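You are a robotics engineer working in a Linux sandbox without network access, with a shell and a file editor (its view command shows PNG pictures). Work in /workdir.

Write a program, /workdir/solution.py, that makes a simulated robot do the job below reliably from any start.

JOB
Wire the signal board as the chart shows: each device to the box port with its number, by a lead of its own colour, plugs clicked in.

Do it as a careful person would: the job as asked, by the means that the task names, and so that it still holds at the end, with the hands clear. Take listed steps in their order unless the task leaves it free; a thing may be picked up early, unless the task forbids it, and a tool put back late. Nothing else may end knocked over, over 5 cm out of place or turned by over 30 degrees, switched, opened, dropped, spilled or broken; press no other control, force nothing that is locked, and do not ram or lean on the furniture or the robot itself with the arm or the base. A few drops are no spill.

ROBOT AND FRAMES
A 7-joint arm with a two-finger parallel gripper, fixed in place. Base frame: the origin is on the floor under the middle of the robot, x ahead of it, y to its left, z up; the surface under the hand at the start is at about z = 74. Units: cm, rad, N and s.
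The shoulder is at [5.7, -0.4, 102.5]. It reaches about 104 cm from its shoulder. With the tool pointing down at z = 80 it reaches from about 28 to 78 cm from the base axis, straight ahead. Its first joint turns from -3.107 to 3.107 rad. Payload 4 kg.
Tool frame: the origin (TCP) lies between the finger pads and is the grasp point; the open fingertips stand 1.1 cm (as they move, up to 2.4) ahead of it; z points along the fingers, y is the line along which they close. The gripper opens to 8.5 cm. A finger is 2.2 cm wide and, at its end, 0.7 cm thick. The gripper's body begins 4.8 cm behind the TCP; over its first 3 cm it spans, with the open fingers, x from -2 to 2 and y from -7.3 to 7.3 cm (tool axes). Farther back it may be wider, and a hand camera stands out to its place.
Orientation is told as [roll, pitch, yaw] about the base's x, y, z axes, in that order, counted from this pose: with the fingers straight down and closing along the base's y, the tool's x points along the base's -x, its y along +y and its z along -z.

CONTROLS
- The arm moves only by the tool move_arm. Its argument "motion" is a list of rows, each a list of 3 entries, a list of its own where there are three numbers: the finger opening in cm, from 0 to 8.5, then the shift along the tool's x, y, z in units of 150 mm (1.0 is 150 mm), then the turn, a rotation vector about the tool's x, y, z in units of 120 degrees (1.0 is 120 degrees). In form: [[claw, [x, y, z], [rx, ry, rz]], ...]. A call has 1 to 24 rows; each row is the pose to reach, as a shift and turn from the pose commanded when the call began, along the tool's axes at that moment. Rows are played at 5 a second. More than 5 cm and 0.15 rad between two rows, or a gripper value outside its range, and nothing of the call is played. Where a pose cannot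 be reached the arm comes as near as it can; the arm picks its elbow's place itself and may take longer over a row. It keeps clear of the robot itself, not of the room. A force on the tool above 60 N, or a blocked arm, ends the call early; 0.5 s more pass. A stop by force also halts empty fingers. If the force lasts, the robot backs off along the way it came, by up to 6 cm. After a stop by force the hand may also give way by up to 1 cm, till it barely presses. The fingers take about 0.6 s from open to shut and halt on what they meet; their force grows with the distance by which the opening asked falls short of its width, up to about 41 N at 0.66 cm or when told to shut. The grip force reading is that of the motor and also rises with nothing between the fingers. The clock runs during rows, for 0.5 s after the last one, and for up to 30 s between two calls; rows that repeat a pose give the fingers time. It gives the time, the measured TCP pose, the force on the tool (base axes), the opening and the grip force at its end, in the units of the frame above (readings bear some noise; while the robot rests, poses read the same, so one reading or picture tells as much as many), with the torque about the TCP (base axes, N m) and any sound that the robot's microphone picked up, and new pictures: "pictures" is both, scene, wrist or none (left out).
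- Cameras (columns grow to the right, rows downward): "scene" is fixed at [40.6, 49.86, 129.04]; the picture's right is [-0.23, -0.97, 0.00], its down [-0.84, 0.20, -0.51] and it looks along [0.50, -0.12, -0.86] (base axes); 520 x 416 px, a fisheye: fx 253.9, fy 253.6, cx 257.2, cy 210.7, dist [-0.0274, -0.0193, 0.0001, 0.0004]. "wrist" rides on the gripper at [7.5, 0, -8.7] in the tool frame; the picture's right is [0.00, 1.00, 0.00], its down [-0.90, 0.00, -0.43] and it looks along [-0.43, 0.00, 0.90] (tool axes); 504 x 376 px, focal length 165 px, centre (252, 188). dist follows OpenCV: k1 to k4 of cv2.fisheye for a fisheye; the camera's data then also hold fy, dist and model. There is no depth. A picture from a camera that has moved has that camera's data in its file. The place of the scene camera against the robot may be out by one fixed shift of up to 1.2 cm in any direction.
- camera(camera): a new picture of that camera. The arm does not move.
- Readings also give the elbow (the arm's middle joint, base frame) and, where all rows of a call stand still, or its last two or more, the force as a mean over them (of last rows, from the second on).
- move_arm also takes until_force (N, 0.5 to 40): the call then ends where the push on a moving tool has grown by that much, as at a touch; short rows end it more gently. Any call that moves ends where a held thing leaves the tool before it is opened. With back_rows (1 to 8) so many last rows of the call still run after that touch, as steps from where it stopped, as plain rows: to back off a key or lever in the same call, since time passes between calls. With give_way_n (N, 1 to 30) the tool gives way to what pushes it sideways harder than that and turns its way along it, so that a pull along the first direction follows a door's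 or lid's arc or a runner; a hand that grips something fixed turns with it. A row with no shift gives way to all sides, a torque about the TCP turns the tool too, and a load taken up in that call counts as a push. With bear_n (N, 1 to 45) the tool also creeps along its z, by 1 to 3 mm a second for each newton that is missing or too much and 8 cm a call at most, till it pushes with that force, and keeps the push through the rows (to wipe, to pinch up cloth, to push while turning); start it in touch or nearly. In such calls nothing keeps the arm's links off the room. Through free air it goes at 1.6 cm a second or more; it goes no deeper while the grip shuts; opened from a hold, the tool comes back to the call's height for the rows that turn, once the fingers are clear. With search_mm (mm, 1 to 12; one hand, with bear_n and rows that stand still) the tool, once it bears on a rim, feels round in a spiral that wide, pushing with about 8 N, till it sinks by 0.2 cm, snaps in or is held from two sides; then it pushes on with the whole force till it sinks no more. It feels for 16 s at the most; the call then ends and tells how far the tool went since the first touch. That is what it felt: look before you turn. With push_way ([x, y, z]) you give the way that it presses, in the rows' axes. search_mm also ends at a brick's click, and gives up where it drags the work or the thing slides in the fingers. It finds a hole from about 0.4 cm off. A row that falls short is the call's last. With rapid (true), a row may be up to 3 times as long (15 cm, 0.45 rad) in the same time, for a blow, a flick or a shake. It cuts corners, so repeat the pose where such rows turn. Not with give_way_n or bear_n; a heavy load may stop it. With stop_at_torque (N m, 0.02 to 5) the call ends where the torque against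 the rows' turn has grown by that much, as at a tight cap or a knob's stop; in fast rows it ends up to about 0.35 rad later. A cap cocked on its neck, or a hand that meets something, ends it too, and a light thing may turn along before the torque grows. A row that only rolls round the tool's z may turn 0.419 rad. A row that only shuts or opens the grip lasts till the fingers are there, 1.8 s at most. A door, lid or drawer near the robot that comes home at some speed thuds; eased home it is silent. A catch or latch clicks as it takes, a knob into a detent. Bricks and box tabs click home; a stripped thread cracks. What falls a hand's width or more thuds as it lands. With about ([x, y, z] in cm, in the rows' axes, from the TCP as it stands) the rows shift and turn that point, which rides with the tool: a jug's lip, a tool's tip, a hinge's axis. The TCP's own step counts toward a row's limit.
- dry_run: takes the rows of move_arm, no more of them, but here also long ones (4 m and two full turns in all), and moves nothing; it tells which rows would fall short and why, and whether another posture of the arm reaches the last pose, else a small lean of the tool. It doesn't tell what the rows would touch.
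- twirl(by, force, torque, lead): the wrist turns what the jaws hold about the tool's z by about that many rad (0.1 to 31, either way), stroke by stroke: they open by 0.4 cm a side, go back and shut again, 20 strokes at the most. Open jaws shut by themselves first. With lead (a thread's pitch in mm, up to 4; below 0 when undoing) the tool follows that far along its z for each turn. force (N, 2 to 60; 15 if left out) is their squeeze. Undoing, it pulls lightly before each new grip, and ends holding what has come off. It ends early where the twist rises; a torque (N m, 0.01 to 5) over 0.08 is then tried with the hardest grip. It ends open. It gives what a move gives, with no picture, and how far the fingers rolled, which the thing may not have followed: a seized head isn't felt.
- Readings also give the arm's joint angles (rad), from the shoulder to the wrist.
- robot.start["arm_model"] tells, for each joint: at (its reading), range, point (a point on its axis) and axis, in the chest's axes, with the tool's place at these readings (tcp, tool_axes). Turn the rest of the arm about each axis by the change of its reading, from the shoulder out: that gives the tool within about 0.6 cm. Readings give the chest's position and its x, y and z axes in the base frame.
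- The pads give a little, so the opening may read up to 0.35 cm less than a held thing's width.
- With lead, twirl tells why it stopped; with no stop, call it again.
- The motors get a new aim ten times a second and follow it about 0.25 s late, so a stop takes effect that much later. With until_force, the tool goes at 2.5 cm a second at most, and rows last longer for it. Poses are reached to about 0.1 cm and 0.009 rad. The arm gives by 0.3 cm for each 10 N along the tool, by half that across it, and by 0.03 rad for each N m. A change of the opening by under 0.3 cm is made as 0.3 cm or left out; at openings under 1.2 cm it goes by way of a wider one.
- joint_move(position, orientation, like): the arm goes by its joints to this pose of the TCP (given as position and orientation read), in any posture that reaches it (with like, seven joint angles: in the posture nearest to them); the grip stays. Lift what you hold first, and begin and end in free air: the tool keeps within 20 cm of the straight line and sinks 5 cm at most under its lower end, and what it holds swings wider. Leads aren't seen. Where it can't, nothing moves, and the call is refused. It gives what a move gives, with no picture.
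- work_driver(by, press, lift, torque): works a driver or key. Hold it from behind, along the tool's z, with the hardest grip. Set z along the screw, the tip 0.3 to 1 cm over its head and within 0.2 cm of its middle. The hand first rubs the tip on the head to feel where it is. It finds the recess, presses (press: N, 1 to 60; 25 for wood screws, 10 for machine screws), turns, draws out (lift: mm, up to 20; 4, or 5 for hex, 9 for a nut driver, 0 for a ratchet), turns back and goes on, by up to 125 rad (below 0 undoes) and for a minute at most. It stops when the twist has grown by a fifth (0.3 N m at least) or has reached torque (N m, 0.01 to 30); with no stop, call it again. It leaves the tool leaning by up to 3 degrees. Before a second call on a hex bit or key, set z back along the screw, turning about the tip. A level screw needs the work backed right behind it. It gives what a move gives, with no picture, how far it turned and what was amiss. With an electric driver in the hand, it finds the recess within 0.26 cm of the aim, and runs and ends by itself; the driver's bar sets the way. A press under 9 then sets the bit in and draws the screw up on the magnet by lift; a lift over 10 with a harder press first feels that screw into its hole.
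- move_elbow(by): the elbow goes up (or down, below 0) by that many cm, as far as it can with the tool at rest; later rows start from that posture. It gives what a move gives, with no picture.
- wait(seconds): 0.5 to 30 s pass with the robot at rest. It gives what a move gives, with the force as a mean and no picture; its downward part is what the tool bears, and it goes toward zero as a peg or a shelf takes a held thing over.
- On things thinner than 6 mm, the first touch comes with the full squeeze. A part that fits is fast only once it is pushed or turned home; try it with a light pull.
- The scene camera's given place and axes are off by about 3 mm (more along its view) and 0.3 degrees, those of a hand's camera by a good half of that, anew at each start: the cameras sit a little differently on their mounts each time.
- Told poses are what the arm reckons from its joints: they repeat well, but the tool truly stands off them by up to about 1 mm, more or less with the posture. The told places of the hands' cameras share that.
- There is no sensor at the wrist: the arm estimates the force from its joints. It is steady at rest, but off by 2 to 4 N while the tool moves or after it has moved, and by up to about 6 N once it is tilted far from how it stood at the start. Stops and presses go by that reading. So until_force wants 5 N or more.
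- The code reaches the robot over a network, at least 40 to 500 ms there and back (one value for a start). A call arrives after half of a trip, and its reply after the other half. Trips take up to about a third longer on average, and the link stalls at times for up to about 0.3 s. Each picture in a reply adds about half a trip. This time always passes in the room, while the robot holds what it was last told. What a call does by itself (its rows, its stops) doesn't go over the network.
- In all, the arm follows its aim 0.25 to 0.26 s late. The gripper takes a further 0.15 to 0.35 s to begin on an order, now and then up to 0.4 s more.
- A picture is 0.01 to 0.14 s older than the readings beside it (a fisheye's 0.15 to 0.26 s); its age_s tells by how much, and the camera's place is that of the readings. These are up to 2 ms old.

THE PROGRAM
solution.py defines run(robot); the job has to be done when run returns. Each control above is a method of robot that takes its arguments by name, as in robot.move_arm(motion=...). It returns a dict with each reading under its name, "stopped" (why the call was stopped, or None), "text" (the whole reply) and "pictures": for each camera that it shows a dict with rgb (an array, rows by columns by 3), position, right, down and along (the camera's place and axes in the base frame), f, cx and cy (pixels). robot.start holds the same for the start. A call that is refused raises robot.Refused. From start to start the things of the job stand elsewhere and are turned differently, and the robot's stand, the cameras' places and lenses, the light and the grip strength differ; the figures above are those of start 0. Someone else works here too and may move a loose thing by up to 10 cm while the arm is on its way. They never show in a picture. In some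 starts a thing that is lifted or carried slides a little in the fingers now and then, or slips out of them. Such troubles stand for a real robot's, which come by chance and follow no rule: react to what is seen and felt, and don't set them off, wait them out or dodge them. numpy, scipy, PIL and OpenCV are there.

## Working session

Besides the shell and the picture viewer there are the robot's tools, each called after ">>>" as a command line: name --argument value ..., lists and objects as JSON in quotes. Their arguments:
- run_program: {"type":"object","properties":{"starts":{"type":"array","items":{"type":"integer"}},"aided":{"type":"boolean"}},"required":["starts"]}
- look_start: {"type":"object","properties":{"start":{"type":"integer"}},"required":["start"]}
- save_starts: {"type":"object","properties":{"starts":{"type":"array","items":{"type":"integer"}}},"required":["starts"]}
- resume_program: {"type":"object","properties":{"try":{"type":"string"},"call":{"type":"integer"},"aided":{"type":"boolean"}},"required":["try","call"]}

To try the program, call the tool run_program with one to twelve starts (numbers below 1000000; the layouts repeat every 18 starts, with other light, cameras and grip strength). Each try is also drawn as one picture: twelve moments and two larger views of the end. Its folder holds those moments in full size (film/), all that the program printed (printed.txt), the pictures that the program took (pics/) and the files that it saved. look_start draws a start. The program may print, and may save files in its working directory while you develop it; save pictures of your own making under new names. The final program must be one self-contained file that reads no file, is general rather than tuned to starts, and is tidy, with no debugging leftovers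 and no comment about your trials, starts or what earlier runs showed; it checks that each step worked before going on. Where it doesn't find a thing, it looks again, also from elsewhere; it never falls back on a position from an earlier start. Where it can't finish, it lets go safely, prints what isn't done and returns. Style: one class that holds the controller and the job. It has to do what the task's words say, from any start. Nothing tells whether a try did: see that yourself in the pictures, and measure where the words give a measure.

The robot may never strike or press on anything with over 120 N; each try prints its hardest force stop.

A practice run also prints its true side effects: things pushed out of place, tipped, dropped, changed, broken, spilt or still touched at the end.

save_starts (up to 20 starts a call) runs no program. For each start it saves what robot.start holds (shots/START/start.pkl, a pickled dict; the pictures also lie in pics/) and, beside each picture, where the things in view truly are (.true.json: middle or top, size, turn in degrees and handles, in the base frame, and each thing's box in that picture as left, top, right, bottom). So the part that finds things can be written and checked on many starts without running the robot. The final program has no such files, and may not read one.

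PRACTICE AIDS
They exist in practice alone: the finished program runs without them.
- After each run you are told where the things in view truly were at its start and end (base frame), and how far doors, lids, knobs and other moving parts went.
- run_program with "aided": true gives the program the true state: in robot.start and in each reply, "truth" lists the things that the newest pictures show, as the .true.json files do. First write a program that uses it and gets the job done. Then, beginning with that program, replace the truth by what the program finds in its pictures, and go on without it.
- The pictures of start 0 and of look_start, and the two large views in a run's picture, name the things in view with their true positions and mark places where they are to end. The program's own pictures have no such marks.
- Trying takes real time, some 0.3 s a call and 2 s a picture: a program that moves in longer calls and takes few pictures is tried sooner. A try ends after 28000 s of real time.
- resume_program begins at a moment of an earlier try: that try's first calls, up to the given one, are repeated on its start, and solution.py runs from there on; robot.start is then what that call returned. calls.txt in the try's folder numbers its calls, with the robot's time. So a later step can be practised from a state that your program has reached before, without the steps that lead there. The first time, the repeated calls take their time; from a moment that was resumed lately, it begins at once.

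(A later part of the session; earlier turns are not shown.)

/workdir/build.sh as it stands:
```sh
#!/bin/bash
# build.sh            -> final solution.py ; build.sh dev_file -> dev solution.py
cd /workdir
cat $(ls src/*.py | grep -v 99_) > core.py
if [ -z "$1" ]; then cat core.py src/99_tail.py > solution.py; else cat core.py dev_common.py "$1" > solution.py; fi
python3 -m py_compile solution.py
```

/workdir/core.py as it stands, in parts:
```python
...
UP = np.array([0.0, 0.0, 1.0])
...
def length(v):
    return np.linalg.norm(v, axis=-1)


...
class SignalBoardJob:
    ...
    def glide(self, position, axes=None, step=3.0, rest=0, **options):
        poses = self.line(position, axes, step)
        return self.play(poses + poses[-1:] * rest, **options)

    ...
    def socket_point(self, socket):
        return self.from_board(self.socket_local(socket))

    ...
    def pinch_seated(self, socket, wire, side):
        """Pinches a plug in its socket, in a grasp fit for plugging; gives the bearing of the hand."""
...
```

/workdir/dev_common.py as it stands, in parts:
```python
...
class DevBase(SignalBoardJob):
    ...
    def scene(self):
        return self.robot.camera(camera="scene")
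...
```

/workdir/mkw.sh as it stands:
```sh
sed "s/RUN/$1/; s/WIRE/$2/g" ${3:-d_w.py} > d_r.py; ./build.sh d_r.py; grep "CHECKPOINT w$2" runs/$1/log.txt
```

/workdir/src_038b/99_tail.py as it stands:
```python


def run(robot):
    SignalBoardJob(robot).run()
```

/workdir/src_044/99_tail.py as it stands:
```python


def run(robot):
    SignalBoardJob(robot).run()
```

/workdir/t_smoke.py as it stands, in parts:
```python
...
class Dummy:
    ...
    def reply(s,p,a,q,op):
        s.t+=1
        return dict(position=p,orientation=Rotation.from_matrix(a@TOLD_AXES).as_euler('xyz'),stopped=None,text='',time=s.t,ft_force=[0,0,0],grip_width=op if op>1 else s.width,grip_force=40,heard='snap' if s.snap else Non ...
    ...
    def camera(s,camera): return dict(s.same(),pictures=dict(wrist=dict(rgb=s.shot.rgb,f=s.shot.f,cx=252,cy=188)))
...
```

View /workdir/v/s.png

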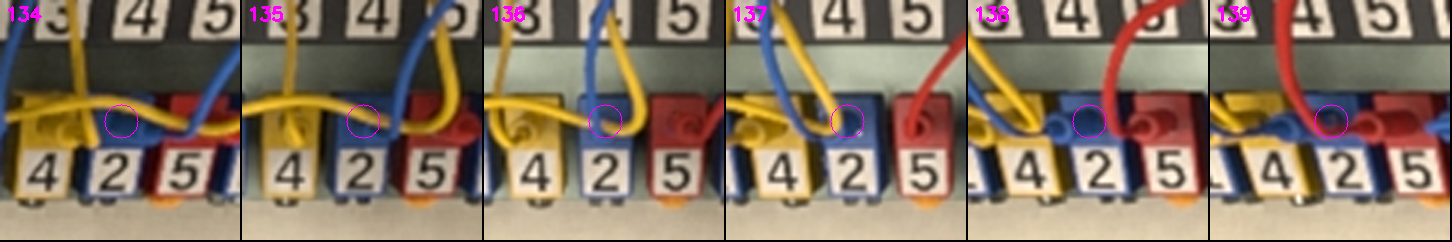

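```bash
cd /workdir && cat > d_q.py <<'EOF'
class Dev(DevBase):
    def z(self, sock):
        r = self.scene(); P = self.socket_point(sock)
        s = self.robot.camera(camera="wrist")
        return [t["centre"][2] for x in (r, s) for t in x["truth"] if "plug" in t["name"] and length(np.array(t["centre"]) - P) < 3][:1]
def run(robot):
    j = Dev(robot, "/workdir/runs/RUN/ck_wWIRE.pkl"); w = j.wires[0]; sock = w.device
    b = j.pinch_seated(sock, w, 0); p0 = j.position.copy(); a0 = j.aim[0].copy()
    def show(tag): print(tag, "dz %.2f" % (j.position[2] - p0[2]), "F %.1f" % j.reply["ft_force"][2], j.reply.get("heard"), j.z(sock))
    show("held")
    for top in (0.3, 0.45, 0.6, 0.8):
        j.glide(a0 + top * UP, step=0.1, rest=2); show("pull %.2f" % top)
        j.glide(j.position - 0.03 * UP, step=0.1, rest=2); show("  relax")
        j.glide(a0 - 0.8 * UP, step=0.1, rest=2); show("  push")
        j.glide(a0, step=0.1, rest=2)
    for top in (0.9, 1.0, 1.1, 1.2, 1.3, 1.4):
        j.glide(a0 + top * UP, step=0.1, rest=2); show("pull %.2f" % top)
EOF
./mkw.sh 050_start32 1 d_q.py
```

```text
[  168  139] CHECKPOINT w1 call 78
```

>>> resume_program --try "050_start32" --call 78 --aided true

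```text
start 32: the program ran to its end; ended at 236 s after 64 calls; force stops 0; side effects: sb blue1 lead a is still touched; picture: runs/051_start32/film.png
truly, at the start (base frame, cm): yellow lead middle [65.8, 33.3, 74.3]; yellow plug middle [69.3, 24.2, 74.8], turned 109.0 degrees; yellow plug middle [72.4, 25.5, 74.8], turned -171.0 degrees; blue lead middle [41.5, 46.1, 74.3]; blue plug middle [43.5, 36.2, 74.8], turned 68.0 degrees; blue plug middle [46.7, 37.4, 74.8], turned 173.0 degrees; yellow lead middle [74.9, 42.9, 74.3]; yellow plug middle [69.3, 34.4, 74.8], turned -17.0 degrees; yellow plug middle [72.4, 33.1, 74.8], turned 133.0 degrees; blue lead middle [51.9, 41.5, 74.3]; blue plug middle [51.1, 31.5, 74.8], turned 52.0 degrees; blue plug middle [54.5, 31.8, 74.8], turned 157.0 degrees; red lead middle [42.5, -1.8, 74.3]; red plug middle [37.8, 6.7, 74.8], turned -112.0 degrees; red plug middle [40.8, 8.3, 74.8], turned -15.0 degrees; blue lead middle [68.1, -16.0, 74.4]
truly, at the end (base frame, cm): yellow lead middle [65.8, 33.3, 74.3]; yellow plug middle [69.3, 24.2, 74.8], turned 109.0 degrees; blue lead middle [58.5, 22.2, 82.3]; blue plug middle [51.2, 19.6, 81.0], turned 87.0 degrees; blue plug middle [60.3, 23.8, 79.6], turned -57.0 degrees; yellow lead middle [74.9, 42.9, 74.3]; yellow plug middle [69.3, 34.4, 74.8], turned -17.0 degrees; yellow plug middle [72.4, 33.1, 74.8], turned 133.0 degrees; blue lead middle [51.9, 41.5, 74.3]; blue plug middle [51.1, 31.5, 74.8], turned 52.0 degrees; blue plug middle [54.5, 31.8, 74.8], turned 157.0 degrees; red lead middle [42.5, -1.8, 74.3]; red plug middle [37.8, 6.7, 74.8], turned -112.0 degrees; red plug middle [40.8, 8.3, 74.8], turned -28.0 degrees; blue lead middle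 [68.1, -16.0, 74.4]; blue plug middle [66.9, -6.1, 74.8], turned -176.0 degrees
held dz 0.00 F 0.8 None [79.6]
pull 0.30 dz 0.03 F -8.7 None [79.6]
  relax dz 0.05 F 0.5 None [79.6]
  push dz -0.02 F 14.9 None [79.6]
pull 0.45 dz 0.26 F -9.8 None [79.8]
  relax dz 0.25 F -1.8 None [79.8]
  push dz -0.05 F 13.4 None [79.6]
pull 0.60 dz 0.87 F 0.3 pop [80.4]
  relax dz 0.88 F -2.3 None [80.4]
  push dz -0.04 F 12.8 snap [79.6]
pull 0.80 dz 0.90 F 0.7 pop [80.5]
  relax dz 0.89 F -1.0 None [80.5]
  push dz -0.03 F 14.5 snap [79.6]
pull 0.90 dz 0.95 F -0.9 pop [80.5]
pull 1.00 dz 1.01 F -1.5 None [80.6]
pull 1.10 dz 1.13 F -1.3 None [80.7]
pull 1.20 dz 1.23 F -1.3 None [80.8]
pull 1.30 dz 1.33 F -1.2 None [80.9]
pull 1.40 dz 1.43 F -1.3 None [81.0]
```

```bash
cd /workdir && grep -E "SNAG|PUSH|insertion \('port|HEARD|PRESS" runs/050_start38/log.txt | sed -n '/port., 6/,+8p' | head -9 | cut -c1-120; awk '$2>965 && $2<1030' runs/050_start38/calls.txt | tr '\n' ';' | sed 's/ s move_arm//g'; echo;  grep -E "SNAG|PUSH|insertion \('port|HEARD|PRESS" runs/050_start35/log.txt | sed -n '/port., 6/,+20p' | head -18 | cut -c1-120
```

```text
[  967  814] insertion ('port', 6) -100.0 0.56 #58
[  992  842] PUSH True -0.48/6 -0.65/14 -1.07/13 [0.03 0.07] [0.01 0.12] #58
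[  999  851] SNAG 6.5 True [0.9 2.9 1.4] #58
[ 1004  857] SNAG 0.0 False [4.2 4.4 2.8] #58
[ 1007  861] PRESS ('port', 6) #58
[ 1007  861] insertion ('port', 6) -90.0 0.39 #58
[ 1013  865] HEARD pop call 475
[ 1028  881] PUSH False -1.01/9 -1.02/18 -1.02/20 -1.03/20 -1.03/22 [-0.01 -0.02] [-0.03 -0.02] #58
[ 1060  911] insertion ('port', 6) -90.0 0.39 #66
450 965.9;451 967.4;452 971.2;453 975.4;454 976.9;455 979.6;456 981.0;457 983.0;458 984.1;459 986.7;460 987.5;461 988.8;462 990.3;463 991.6;464 992.6;465 994.3;466 995.8;467 998.6;468 999.8;469 1000.7;470 1001.6;471 1003.8;472 1004.9;473 1005.8;474 1007.2;475 1013.4;476 1014.7;477 1016.1;478 1017.8;479 1019.5;480 1021.0;481 1022.5;482 1023.5;483 1026.6;484 1027.7;485 1029.0;
[ 1136  968] insertion ('port', 6) -105.0 0.45 #80
[ 1158  999] PUSH True -0.49/7 -0.65/14 -1.08/12 [0.03 0.09] [0.03 0.11] #80
[ 1166 1011] SNAG 0.0 False [-1.6  4.1  0.4] #80
[ 1170 1016] PRESS ('port', 6) #80
[ 1170 1016] insertion ('port', 6) -95.0 0.47 #80
[ 1190 1035] PUSH False -0.99/8 -1.02/18 -1.02/19 -1.03/19 -1.03/20 [ 0.02 -0.01] [-0.03 -0.06] #80
[ 1202 1045] PRESS ('device', 8) #80
[ 1223 1068] PUSH False -1.03/9 -1.55/10 -1.56/19 -1.57/21 -1.57/21 [-0.02  0.05] [-0.01  0.02] #80
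[ 1355 1174] PUSH True -0.46/6 -0.63/15 -1.07/12 [ 0.02 -0.05] [-0.01 -0.05] #90
[ 1381 1190] insertion ('port', 7) -110.0 0.7 #92
[ 1406 1219] PUSH True -0.52/6 -0.70/13 -1.11/14 [0.07 0.15] [0.06 0.18] #92
[ 1412 1227] SNAG 0.0 False [-1.6  6.5 -0.3] #92
[ 1416 1231] PRESS ('port', 7) #92
[ 1416 1231] insertion ('port', 7) -100.0 0.56 #92
[ 1422 1235] HEARD pop call 679
[ 1436 1248] PUSH False -1.00/8 -1.02/17 -1.03/19 -1.04/19 -1.05/19 [ 0.02 -0.01] [-0.03 -0.09] #92
[ 1464 1268] PRESS ('device', 5) #98
[ 1484 1278] PUSH False -1.01/12 -1.02/17 -1.02/19 -1.02/19 -1.03/21 [ 0.01 -0.02] [-0.01  0.01] #98
```

```bash
cd /workdir && ls && wc -l src/* && cat build.sh && cat d_a.py
```

```text
__pycache__
bn.py
build.sh
core.py
d_a.py
d_b.py
d_c.py
d_g.py
d_l.py
d_p.py
d_q.py
d_r.py
d_s.py
d_survey.py
d_t.py
d_u.py
d_v.py
d_w.py
d_x.py
d_z.py
dev_common.py
e1.py
e2.py
e3.py
e4.py
ed.py
fails.py
fall.py
geo.py
hv.py
lg.sh
lib.py
ls_land.py
mk.sh
mkr.py
mkw.sh
off.py
pics
runs
sc.py
sheet.py
shots
shots.py
sm.py
sock.py
solution.py
src
src_036
src_038b
src_044
start0
t_cal.py
t_chk.py
t_chk2.py
t_chk3.py
t_g.py
t_ins.py
t_ins2.py
t_m.py
t_plug.py
t_reach.py
t_set.py
t_smoke.py
t_surv.py
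v
view.py
zs.py
   196 src/00_head.py
   182 src/10_kin.py
   180 src/20_motion.py
    59 src/30_pictures.py
   170 src/40_board.py
   200 src/50_plugs.py
   312 src/60_grasp.py
   309 src/70_insert.py
   328 src/80_job.py
     4 src/99_tail.py
  1940 total
#!/bin/bash
# build.sh            -> final solution.py ; build.sh dev_file -> dev solution.py
cd /workdir
cat $(ls src/*.py | grep -v 99_) > core.py
if [ -z "$1" ]; then cat core.py src/99_tail.py > solution.py; else cat core.py dev_common.py "$1" > solution.py; fi
python3 -m py_compile solution.py
class Dev(DevBase):
    LIMIT = 3600
    def trace(self, *a):
        if a[0] == "FREE END" and self.robot.last.get("truth") is not None:
            a = a + ("|", self.lead_text(self.socket_point(self.wire.device) + 2.1 * UP, self.wire.device), "bend", self.wire.bend)
        super().trace(*a)
    def check_sockets(self, known):
        super().check_sockets(known); self.trace("looked")
    def work(self):
        self.log("survey", self.board.origin, len(self.loose)); super().work()
    def attempt(self, step, *a):
        import io, contextlib
        with contextlib.redirect_stdout(io.StringIO()): return super().attempt(step, *a)
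    def advance(self, wire):
        self.wire = wire
        if wire.steps == 1:
            wire.steps = 0; self.checkpoint("w%d" % [w is wire for w in self.wires].index(True)); wire.steps = 1
        if wire.steps > 12 or self.reply["time"] > self.LIMIT: raise SystemExit
        super().advance(wire)
def run(robot):
    j = Dev(robot)
    try:
        j.run(); j.log("END", len(j.seated))
    except SystemExit: j.log("STOPPED")
    except Exception:
        j.log(traceback.format_exc()[-900:])
    j.dump()
```

```bash
cd /workdir && cat src/00_head* src/10_kin* src/20_motion*
```

```text
"""Wires the signal board: each device to the box port with its number.

Lengths are in cm, angles in rad, forces in N.  The board's frame has its origin
in the socket of the middle device, u towards the box, v to the left and w up.
"""
from types import SimpleNamespace as Record

import cv2
import numpy as np
from scipy.ndimage import map_coordinates
from scipy.optimize import least_squares, linear_sum_assignment
from scipy.spatial.transform import Rotation

UP = np.array([0.0, 0.0, 1.0])
DOWN_AXES = np.diag([1.0, -1.0, -1.0])      # fingers down, camera on the far side
TOLD_AXES = np.diag([-1.0, 1.0, -1.0])      # the pose that orientations are told from

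# The board, in its own frame.
SLOTS = 9
PITCH = 4.2
BOARD_HEIGHT = 4.0
PORT_U = 9.1
PORT_LABEL_U = 5.9
DEVICE_LABEL_U = -2.8
LABEL_SIZE = 2.7
DEVICE_SPAN = (-4.35, 1.6, 1.6)             # from u, to u, half width
BOX_SPAN = (4.25, 10.85, 19.0)
PLATE_SPAN = (-5.9, 11.2, 20.3)

# The chart, which leans back on its stand.
CHART_SIZE = (42.0, 29.7)
CHART_LEAN = np.radians(30)
CHART_TILES = (3.85, 9.5, 19.6)             # from, to along its slope, half width

# A plug along its axis, from the middle of its coloured barrel.
PLUG_RADIUS = 0.8
TIP = 3.1
PIN_LENGTH = 1.0
TAIL = -2.25
BARREL = ((-1.15, 0.8), (1.15, 0.8))        # both rims of each part: place, radius
BOOT = ((TAIL, 0.3), (-1.15, 0.55))
NUT = ((1.15, 0.78), (2.1, 0.78))
PIN = ((2.1, 0.41), (TIP, 0.41))
CABLE = ((-4.0, 0.27), (TAIL, 0.27))
CABLE_PINCHED = 0.38                        # the opening that is read with a cable in the grip
HANGING_LENGTH = 24.0                       # from the hand down to the other plug of a lifted lead
COLOURS = ("yellow", "blue", "red")

# The hand, in the tool frame.
FINGER_END = 2.4
FINGER_HALF_WIDTH = 1.1
BITE = 0.62                                 # how far the fingers reach below a lying plug's axis
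GRIP_PLACE = -0.1                           # where along the plug the pads pinch it
USUAL_HOLD = Record(centre=np.array([-0.4, 0.0, 1.85]), way=np.array([np.sin(0.7), 0.0, np.cos(0.7)]))
PADS = 32
# Ways to pinch a plug: the lean of the fingers against it, whether the camera is over its tail, and a cost.
STEEP = ((50, 0, 0.0), (54, 0, 0.1), (46, 0, 0.3), (42, 0, 0.6), (58, 0, 0.3), (62, 0, 0.6))
SHALLOW = ((-24, 1, 0.0), (-30, 1, 0.4), (-37, 1, 1.0), (50, 0, 2.0), (44, 0, 2.0), (38, 0, 2.2))
ROUGH = tuple((lean, flip, abs(lean) / 115) for lean in (0, -25, 25, 45, 55) for flip in (0, 1))
# Pushes on a plug: the radius of the circle that rocks it, and the force.
PUSHES = ((0, 9), (0, 17), (0, 19), (0.22, 19), (0, 19), (0.32, 20), (0, 20), (0.42, 22), (0, 24), (0.3, 26))
# Rounds of feeling for a socket: from where cables are first swept aside, the number of spots, and the force.
PROBES = ((None, 11, 6), (None, 21, 11), ((2.6, 0, 0), 9, 6), ((0, -2.6, 0), 9, 11), ((-2.6, 0, 0), 21, 6))
READY = 2.9                                 # opening that fits between the plugs of a pair


class Trouble(Exception):
    """A step did not work out; the message says which."""


def unit(v):
    v = np.asarray(v, float)
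    return v / np.maximum(np.linalg.norm(v, axis=-1, keepdims=True), 1e-9)


def length(v):
    return np.linalg.norm(v, axis=-1)


def wrap(angle):
    return (angle + np.pi) % (2 * np.pi) - np.pi


def level(heading):
    """The level unit vector with this heading."""
    return np.stack([np.cos(heading), np.sin(heading), np.zeros_like(heading)], -1)


def heading_of(v):
    return np.arctan2(v[..., 1], v[..., 0])


def grid(*choices):
    """All combinations of the choices, one array for each."""
    return [a.ravel() for a in np.meshgrid(*choices, indexing="ij")]


def ramp(x, low, high):
    return np.clip((x - low) / (high - low), 0.0, 1.0)


def turn(vector):
    return Rotation.from_rotvec(vector).as_matrix()


def turn_between(start, end):
    """The rotation vector, in base axes, that takes one set of axes to another."""
    return Rotation.from_matrix(end @ np.swapaxes(start, -1, -2)).as_rotvec()


def attitude(angles):
    """Tool axes from [heading of the camera's side, lean of the fingers towards it, roll]."""
    angles = np.asarray(angles, float) * [1, -1, 1]
    flat = Rotation.from_euler("ZYX", angles.reshape(-1, 3)).as_matrix() @ DOWN_AXES
    return flat.reshape(angles.shape[:-1] + (3, 3))


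def angles_of(axes):
    return Rotation.from_matrix(axes @ DOWN_AXES).as_euler("ZYX") * [1, -1, 1]


def axes_from(z, x):
    """Tool axes with this z, and x as near to the given one as it can be."""
    z = unit(z)
    x = unit(x - z * np.dot(x, z))
    return np.column_stack([x, np.cross(z, x), z])


def segment_distance(points, a, b):
    share = np.clip((points - a) @ (b - a) / max(np.dot(b - a, b - a), 1e-9), 0, 1)
    return length(points - a - share[..., None] * (b - a))


def box_distance(points, low, high):
    out = np.maximum(np.asarray(low) - points, points - np.asarray(high))
    return length(np.maximum(out, 0)) + np.minimum(out.max(-1), 0)


def sample(image, pixels):
    """Interpolated values of an image at an array of (column, row) positions."""
    flat = np.asarray(pixels, np.float32).reshape(-1, 2)
    count = len(flat)
    flat = np.concatenate([flat, np.zeros((1024 - count % 1024, 2), np.float32)]).reshape(-1, 1024, 2)
    values = cv2.remap(image, flat, None, cv2.INTER_LINEAR, borderMode=cv2.BORDER_CONSTANT)
    return values.reshape((-1,) + image.shape[2:])[:count].reshape(pixels.shape[:-1] + image.shape[2:])


def correlate(image, pattern, floor):
    """Normalised correlation that stays near zero where the image varies by less than the floor."""
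    pattern = (pattern - pattern.mean()) / (pattern.std() * pattern.size)
    window = np.full(pattern.shape, 1 / pattern.size, np.float32)
    mean, square = (cv2.matchTemplate(i, window, cv2.TM_CCORR) for i in (image, image * image))
    spread = np.sqrt(np.maximum(square - mean * mean, 0) + floor ** 2)
    return cv2.matchTemplate(image, pattern.astype(np.float32), cv2.TM_CCORR) / spread


def peak(score):
    """Row and column of the highest value, to a fraction (None at the border), and that value."""
    row, column = np.unravel_index(np.argmax(score), score.shape)
    top = score[row, column]
    if not (0 < row < score.shape[0] - 1 and 0 < column < score.shape[1] - 1):
        return None, top
    before = np.array([score[row - 1, column], score[row, column - 1]])
    after = np.array([score[row + 1, column], score[row, column + 1]])
    return np.array([row, column]) + (after - before) / (2 * (2 * top - before - after) + 1e-9), top


class SignalBoardJob:
    """The arm's controller and the wiring job."""

    def __init__(self, robot):
        self.robot = robot
        self.board = None
        self.chart = None
        self.table = 74.0
        self.edge = -np.inf
        self.white = np.ones(3, np.float32)
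        self.wires = []
        self.sweep = 1
        self.seated = set()
        self.loose = []
        self.stale = []
        self.misses = []
        self.bad_bearings = []
        self.strained = {}
        self.held = None
        self.ground = self.clutter = None
        self.thicket = Record(sockets=set(), depth=None)
        self.clicked = self.popped = False
        self.idle = 0.0
        self.note(robot.start)
        self.aim = (self.position, self.axes)
        self.opening = min(8.5, robot.start["grip_width"])
        self.read_arm_model(robot.start)
        self.read_camera_mount(robot.start["pictures"]["wrist"])

    # ------------------------------------------------------------ kinematics

    def read_arm_model(self, start):
        model = start["arm_model"]
        chest, origin = np.array(start["chest axes"]).T, np.array(start["chest position"])
        axis = unit(model["axis"]) @ chest.T
        cross = np.array([np.cross(np.eye(3), a) for a in axis])
        low, high = np.array(model["range"]).T
        self.arm = Record(
            zero=np.array(model["at"]), low=low, high=high, axis=axis,
            cross=cross, cross2=cross @ cross,
            point=np.array(model["point"]) @ chest.T + origin,
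            tcp=chest @ model["tcp"] + origin, axes=chest @ np.array(model["tool_axes"]).T)

    def forward(self, joints):
        """TCP, tool axes, joint points and joint axes for each row of joint angles."""
        arm, count = self.arm, len(joints)
        change = joints - arm.zero
        steps = (np.eye(3) + np.sin(change)[..., None, None] * arm.cross
                 + (1 - np.cos(change))[..., None, None] * arm.cross2)
        rotation, shift = np.tile(np.eye(3), (count, 1, 1)), np.zeros((count, 3))
        points, axes = np.zeros((count, 7, 3)), np.zeros((count, 7, 3))
        for i in range(7):
            points[:, i] = rotation @ arm.point[i] + shift
            axes[:, i] = rotation @ arm.axis[i]
            rotation = rotation @ steps[:, i]
            shift = points[:, i] - rotation @ arm.point[i]
        return rotation @ arm.tcp + shift, rotation @ arm.axes, points, axes

    def approach_joints(self, joints, positions, axes, rounds, margin=0.02, relax=0.0):
        """Least-motion steps towards the poses, as the arm makes them; gives joints and misses."""
        low, high = self.arm.low + margin, self.arm.high - margin
        for done in range(rounds + 1):
            tcp, tool, points, joint_axes = self.forward(joints)
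            error = np.hstack([(positions - tcp) / 30, turn_between(tool, axes)])
            miss = length(error)
            if done == rounds:
                return joints, miss
            error *= np.minimum(1, 0.4 / np.maximum(miss, 1e-9))[:, None]
            swing = np.cross(joint_axes, tcp[:, None] - points) / 30
            jacobian = np.concatenate([swing, joint_axes], 2).transpose(0, 2, 1)
            wish = np.zeros_like(joints)
            if done < rounds - 4:
                wish[:, 2] = -relax * joints[:, 2]
            free = np.ones_like(joints)
            for _ in range(2):
                usable = jacobian * free[:, None]
                rest = error - (usable @ wish[..., None])[..., 0]
                gram = usable @ usable.transpose(0, 2, 1) + 1e-3 * np.eye(6)
                step = wish * free + (usable.transpose(0, 2, 1) @ np.linalg.solve(gram, rest[..., None]))[..., 0]
                blocked = ((joints + step < low) | (joints + step > high)) & (free > 0)
                if not blocked.any():
                    break
                free[blocked] = 0
            joints = np.clip(joints + step, low, high)

    def postures(self, positions, axes):
        """Elbow-up joint angles for each pose, and how awkward they are (inf: out of reach)."""
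        away = positions - self.arm.point[0]
        azimuth = np.arctan2(away[:, 1], away[:, 0])
        seeds = np.tile([0.0, 0.7, 0.0, 1.3, 0.0, 1.1, 0.0], (len(positions), 1))
        seeds[:, 0] = azimuth
        seeds[:, 6] = np.clip(wrap(angles_of(axes)[:, 0] - azimuth), -2.6, 2.6)
        joints, miss = self.approach_joints(seeds, positions, axes, 26, margin=0.06, relax=0.3)
        return joints, np.where(miss < 0.003, self.awkwardness(joints), np.inf)

    def awkwardness(self, joints):
        """Grows near joint limits, with a straight wrist or elbow, and with the elbow aside."""
        room = np.minimum(joints - self.arm.low, self.arm.high - joints)
        return (ramp(room, 0.4, 0.0).sum(-1) + 2 * ramp(np.abs(joints[..., 5]), 0.45, 0.1)
                + 1.5 * ramp(joints[..., 3], 0.55, 0.15) + 0.5 * joints[..., 2] ** 2)

    @staticmethod
    def is_flipped(joints):
        """Whether the wrist is turned over and bent the other way."""
        return (joints[..., 5] < 0) & (np.abs(joints[..., 4]) > np.pi / 2)

    def follow(self, joints, positions, axes):
        """Joint angles along paths (path, step, ...) and whether the arm can keep to each."""
        joints = np.array(np.broadcast_to(joints, (len(positions), 7)))
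        track, sound = [], np.ones(len(positions), bool)
        for step in range(positions.shape[1]):
            after, miss = self.approach_joints(joints, positions[:, step], axes[:, step], 3)
            sound &= (miss < 0.006) & (np.abs(after - joints).max(1) < 0.9)
            track.append(after)
            joints = after
        return np.stack(track, 1), sound

    # ------------------------------------------------------------- clearance

    @staticmethod
    def hand_balls(opening):
        """Balls (x, y, z, radius) that fill the hand; the first PADS of them are the finger pads."""
        half, pads, rest = opening / 2, [], []
        end = FINGER_END - 1.3 * (opening / 8.5) ** 3
        for side in (-1, 1):
            for x in (-0.8, 0.0, 0.8):
                for z, radius in ((0.33, 0.35), (1.1, 0.42), (2.0, 0.46), (3.0, 0.5)):
                    pads.append((x * (1.1 - radius) / 0.8, side * (half + radius), end - z, radius))
            pads += [(x, side * (half + y), end, 0) for x in (-FINGER_HALF_WIDTH, FINGER_HALF_WIDTH) for y in (0, 0.6)]
            knuckle = 5.3 + 0.17 * half
            for x in (-0.6, 0.6):
                rest.append((x, side * (half + 0.7), end - 4.5, 0.8))
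                for share in (0.0, 0.33, 0.67, 1.0):
                    y = half + 2.3 + share * (knuckle - half - 2.3)
                    rest.append((x, side * y, end - 5.1 - 4.4 * share, 0.85))
            rest += [(x, side * (0.5 * half + 0.8), z, 0.8) for x in (-1.1, 1.1) for z in (-4.0, -5.8)]
            rest += [(0, side * 2.4, -8.8, 2.1), (0, side * 0.8, -7.0, 2.0)]
            rest += [(-4.6, side * 0.8, z, 1.35) for z in (-10.1, -12.0)]
            rest += [(6.9, side * y, -16.0, 1.8) for y in (1.0, 3.0)]
        rest += [(0, 0, z, 3.9) for z in (-13.0, -16.5, -20.0, -24.0)]
        rest += [(1.6, 0, -1.5, 1.3), (0, 0, -30.0, 5.2), (8.7, 0, -10.5, 1.95), (5.5, 0, -12.2, 1.0)]
        return np.array(pads + rest)

    def hand_at(self, positions, axes, opening, with_plug=True):
        balls = self.hand_balls(opening)
        if self.held is not None and with_plug:
            balls = np.vstack([balls] + [[*(self.held.centre + s * self.held.way), 0.5] for s in (1.5, TIP - 0.5)])
        return positions[..., None, :] + balls[:, :3] @ np.swapaxes(axes, -1, -2), balls[:, 3]

    def to_board(self, points):
        return (points - self.board.origin) @ self.board.axes

    def from_board(self, points):
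        return self.board.origin + np.asarray(points, float) @ self.board.axes.T

    def fixture_gap(self, points):
        """Distance to the board, the plugs in it, the chart and the benches next door."""
        if self.board is None:
            return points[..., 2] - self.table - 10
        local = self.to_board(points)
        gap = np.maximum(64 - np.abs(local[..., 1]), local[..., 2] - 12)
        row = (DEVICE_SPAN[0], DEVICE_SPAN[1], PITCH * (SLOTS - 1) / 2 + DEVICE_SPAN[2])
        fittings = (DEVICE_SPAN[0] - 1.4, DEVICE_SPAN[0], row[2])
        for (near, far, half), top in ((row, 0), (BOX_SPAN, 0), (fittings, -0.7), (PLATE_SPAN, -3.4)):
            gap = np.minimum(gap, box_distance(local, (near, -half, -9), (far, half, top)))
        for socket in self.seated:
            u, v, _ = self.socket_local(socket)
            aside = np.hypot(local[..., 0] - u, local[..., 1] - v)
            for top, radius in ((2.6, PLUG_RADIUS), (3.9, 0.4)):
                gap = np.minimum(gap, np.hypot(aside, np.maximum(local[..., 2] - top, 0)) - radius)
        if self.chart is not None:
            on_chart = (points - self.chart.origin) @ self.chart.axes
            gap = np.minimum(gap, box_distance(on_chart, self.chart.low, self.chart.high))
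        return gap

    def arm_gap(self, joints):
        """Least distance of the forearm from the table and the fixtures."""
        points = self.forward(joints.reshape(-1, 7))[2]
        shares = np.linspace(0, 1, 4)[:, None]
        forearm = points[:, None, 3] * (1 - shares) + points[:, None, 5] * shares
        gap = np.minimum(self.fixture_gap(forearm), forearm[..., 2] - self.table - 4)
        return (gap.min(1) - 5.5).reshape(joints.shape[:-1])

    def tangle(self, points, radii):
        """How deep balls reach into the space that the plugged leads take up."""
        if not self.seated:
            return np.zeros(points.shape[:-1])
        corner = np.array([-12.0, -38.0, -5.0])
        if self.thicket.sockets != self.seated:
            cells = corner + np.moveaxis(np.indices((39, 77, 31)), 0, -1)
            depth = np.full(cells.shape[:-1], -9.0)
            for centre, reach in self.arches():
                depth = np.maximum(depth, reach - length(cells - centre))
            self.thicket = Record(sockets=set(self.seated), depth=depth)
        cells = np.moveaxis(self.to_board(points) - corner, -1, 0)
        return np.maximum(radii + map_coordinates(self.thicket.depth, cells, order=1, cval=-9.0), 0)

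    def arches(self):
        """Balls, in the board's frame, along the courses that plugged leads take: upright or fallen towards the finished side."""
        for wire in self.wires:
            ends = [self.socket_local(socket) for socket in (wire.device, wire.port) if socket in self.seated]
            for end in ends:
                yield end + 5.5 * UP, 1.5
            if len(ends) == 2:
                span = ends[1] - ends[0]
                aside = unit(self.sweep * unit(np.cross(UP, span)) + [0.35, 0, 0])
                for lean, angle in zip(*grid([0.1, 0.8, 1.5], np.linspace(0.15, np.pi - 0.15, 11))):
                    rise = np.sin(angle)
                    foot = ends[0] + span * (1 - np.cos(angle)) / 2 + (3.5 + 2.5 * np.sqrt(rise)) * UP
                    yield foot + 9.5 * rise ** 2 * (np.cos(lean) * UP + np.sin(lean) * aside), 0.6 + 1.8 * rise ** 2

    # ---------------------------------------------------------------- motion

    def note(self, reply):
        self.reply = reply
        self.clicked |= "snap" in str(reply.get("heard"))
        self.popped |= "pop" in str(reply.get("heard"))
        self.position = np.array(reply["position"], float)
        self.axes = Rotation.from_euler("xyz", reply["orientation"]).as_matrix() @ TOLD_AXES
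        self.joints = np.array(reply["joint angles"], float)

    def play(self, poses, opening=None, **options):
        """Plays poses as rows; False where the arm was stopped or fell short."""
        if opening is not None:
            self.opening = opening
        for first in range(0, len(poses), 24):
            position, axes = self.aim
            chunk = poses[first:first + 24]
            rows = [[float(self.opening), (axes.T @ (p - position) / 15).tolist(),
                     (axes.T @ turn_between(axes, a) / np.radians(120)).tolist()] for p, a in chunk]
            try:
                self.note(self.robot.move_arm(motion=rows, **options))
            except self.robot.Refused as refusal:
                raise Trouble("a move was refused: %s" % refusal) from None
            if self.reply["stopped"] or "out of reach" in self.reply["text"]:
                self.aim = (self.position, self.axes)
                return False
            self.aim = chunk[-1]
        return True

    def line(self, position, axes=None, step=3.0, start=None):
        """Poses along a straight line from the commanded pose."""
        from_position, from_axes = self.aim if start is None else start
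        vector = np.zeros(3) if axes is None else turn_between(from_axes, axes)
        count = int(max(1, np.ceil(length(position - from_position) / step), np.ceil(length(vector) / 0.13)))
        return [(from_position + (position - from_position) * k / count, turn(vector * k / count) @ from_axes)
                for k in range(1, count + 1)]

    def glide(self, position, axes=None, step=3.0, rest=0, **options):
        poses = self.line(position, axes, step)
        return self.play(poses + poses[-1:] * rest, **options)

    def grip(self, opening):
        self.play([self.aim] * 3, opening=opening)
        return self.reply["grip_width"]

    def station(self, position, axes):
        """A pose as [x, y, z, heading, lean, roll], its heading unwound as the last joint needs it."""
        angles = angles_of(axes)
        away = position - self.arm.point[0]
        azimuth = np.arctan2(away[1], away[0])
        angles[0] = azimuth + wrap(angles[0] - azimuth)
        return np.concatenate([position, angles])

    def here(self):
        station = self.station(*self.aim)
        azimuth = np.arctan2(station[1] - self.arm.point[0, 1], station[0] - self.arm.point[0, 0])
        station[3] += 2 * np.pi * np.round((azimuth + self.joints[6] - station[3]) / (2 * np.pi))
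        return station

    @staticmethod
    def spread(stations, count=None, step=4.5):
        """Evenly timed stations along a chain of them, at the speed that rows allow."""
        stations = np.array(stations)
        legs = np.diff(stations, axis=0)
        rows = np.maximum(length(legs[:, :3]) / step, (length(legs[:, 3:5]) + np.abs(legs[:, 5])) / 0.14) + 1e-6
        if count is None:
            rows = np.ceil(rows - 1e-3) + 1e-6
            count = max(1, int(rows.sum()))
        clock = np.concatenate([[0], np.cumsum(rows)])
        times = np.linspace(0, clock[-1], count + 1)[1:]
        return np.column_stack([np.interp(times, clock, column) for column in stations.T]), clock[-1]

    def rate_routes(self, chains, joints, count=28):
        """Cost of each chain of stations (inf: not possible) and the joint angles at its end."""
        spread = [self.spread(chain, count) for chain in chains]
        stations = np.array([s for s, _ in spread])
        axes = attitude(stations[..., 3:])
        track, sound = self.follow(joints, stations[..., :3], axes)
        cost = np.full(len(chains), np.inf)
        if sound.any():
            points, radii = self.hand_at(stations[sound, :, :3], axes[sound], min(self.opening, READY))
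            gap = (np.minimum(self.fixture_gap(points), points[..., 2] - self.table - 0.5) - radii).min(2)
            allowed = np.minimum(1.5, np.minimum(gap[:, :1], gap[:, -1:]) - 0.3)
            clear = (gap > np.maximum(allowed, 0)).all(1) & (self.arm_gap(track[sound]) > 1).all(1)
            rows = np.array([r for _, r in spread])[sound]
            brush = self.tangle(points, radii).max(2).mean(1) * rows
            awkward = self.awkwardness(track[sound])
            flips = 60 * self.is_flipped(track[sound, -1]) + 12 * ramp(np.abs(track[sound, :, 5]).min(1), 0.3, 0.1)
            cost[sound] = np.where(clear, rows + 8 * brush + 4 * awkward.max(1) + 6 * awkward[:, -1] + flips, np.inf)
        return cost, track[:, -1]

    def raised(self, station, height, pull, upright):
        """The station at that height, drawn towards the robot and stood more upright."""
        out = station.copy()
        out[2] = max(station[2], self.table + height)
        out[:2] -= pull * unit(station[:2] - self.arm.point[0, :2])
        out[4:] *= 1 - upright
        return out

    def eased(self, station, amount):
        """The station with the hand's body leaning towards the robot, the more the farther off it is."""
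        away = station[:2] - self.arm.point[0, :2]
        angle = heading_of(away) - station[3]
        return station + amount * ramp(length(away), 45, 62) * np.array([0, 0, 0, 0, np.cos(angle), np.sin(angle)])

    def routes(self, start, goal):
        """Chains of stations that lead from start to goal, directly or over the top."""
        chains = [[start, goal]]
        for height in (12, 20, 28):
            for pull in (0, 10, 20):
                for upright in (0, 1):
                    ends = [self.raised(s, height, pull * ramp(length(s[:2]), 40, 60), upright) for s in (start, goal)]
                    chains.append([start, ends[0], ends[1], goal])
                    chains.append([start, (ends[0] + ends[1]) / 2, goal])
        return chains

    def play_stations(self, chain, rest=0, step=3.5):
        """Plays a chain of stations; with a plug in hand, smoothed so that its lead does not swing."""
        if self.held is None:
            parts = [self.spread(chain)[0]]
        else:
            stations = np.vstack([chain[0], self.spread(chain, step=step)[0]])
            cuts = np.linspace(0, len(stations) - 1, int(np.ceil((len(stations) - 1) / 19)) + 1).astype(int)
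            parts = [sum(stations[np.clip(np.arange(a + 1, b + 5) - lag, a, b)] for lag in range(5)) / 5
                     for a, b in zip(cuts, cuts[1:])]
        parts[-1] = np.vstack([parts[-1]] + [parts[-1][-1:]] * rest)
        return all(self.play(list(zip(part[:, :3], attitude(part[:, 3:])))) for part in parts)

    def swing(self, position, axes, joints):
        """A joint move in free air to a pose in the given posture."""
        orientation = Rotation.from_matrix(axes @ TOLD_AXES).as_euler("xyz")
        try:
            self.note(self.robot.joint_move(position=position.tolist(), orientation=orientation.tolist(),
                                            like=joints.tolist()))
        except self.robot.Refused:
            return False
        self.aim = (self.position, self.axes)
        return not self.reply["stopped"]

    def raise_elbow(self):
        try:
            self.note(self.robot.move_elbow(by=30))
        except self.robot.Refused:
            return
        self.aim = (self.position, self.axes)

    def take_route(self, plan, rest=1, step=3.5):
        """Plays the best of the chains that plan(here) offers; False if none is possible."""
        if self.held is None and self.is_flipped(self.joints):
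            self.take_ready_posture()
        for attempt in range(2):
            chains, extra = plan(self.here())
            cost, ends = self.rate_routes(chains, self.joints)
            best = int(np.argmin(cost + extra))
            drifted = attempt == 0 and abs(self.joints[2]) > 0.5 and abs(ends[best, 2]) > 0.8
            if np.isfinite(cost[best]) and not drifted:
                if self.play_stations(chains[best], rest, step):
                    self.aim = (self.position, self.axes)
                    return True
                if self.reply["stopped"]:
                    raise Trouble("the hand was stopped on its way: " + self.reply["stopped"])
            self.raise_elbow()
        return False

    def travel(self, position, axes, rest=1):
        """Moves the hand through free air to a pose; False if there is no way."""
        return self.take_route(lambda here: (self.routes(here, self.station(position, axes)), 0), rest)

    def take_ready_posture(self):
        """Brings the arm, from any posture, to the elbow-up one with the camera on the far side."""
        if self.position[2] < self.table + 28:
            self.glide(self.raised(self.here(), 30, 12 * ramp(length(self.position[:2]), 55, 80), 0)[:3])
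        for position in (np.array([42.0, 0.5 * self.position[1], self.table + 32]), self.position + 4 * UP):
            for heading in (0.0, np.sign(self.joints[6]) * 1.5):
                axes = attitude([heading, 0.2, 0])
                joints, awkward = self.postures(position[None], axes[None])
                if np.isfinite(awkward[0]) and self.swing(position, axes, joints[0]):
                    return
        self.raise_elbow()
```

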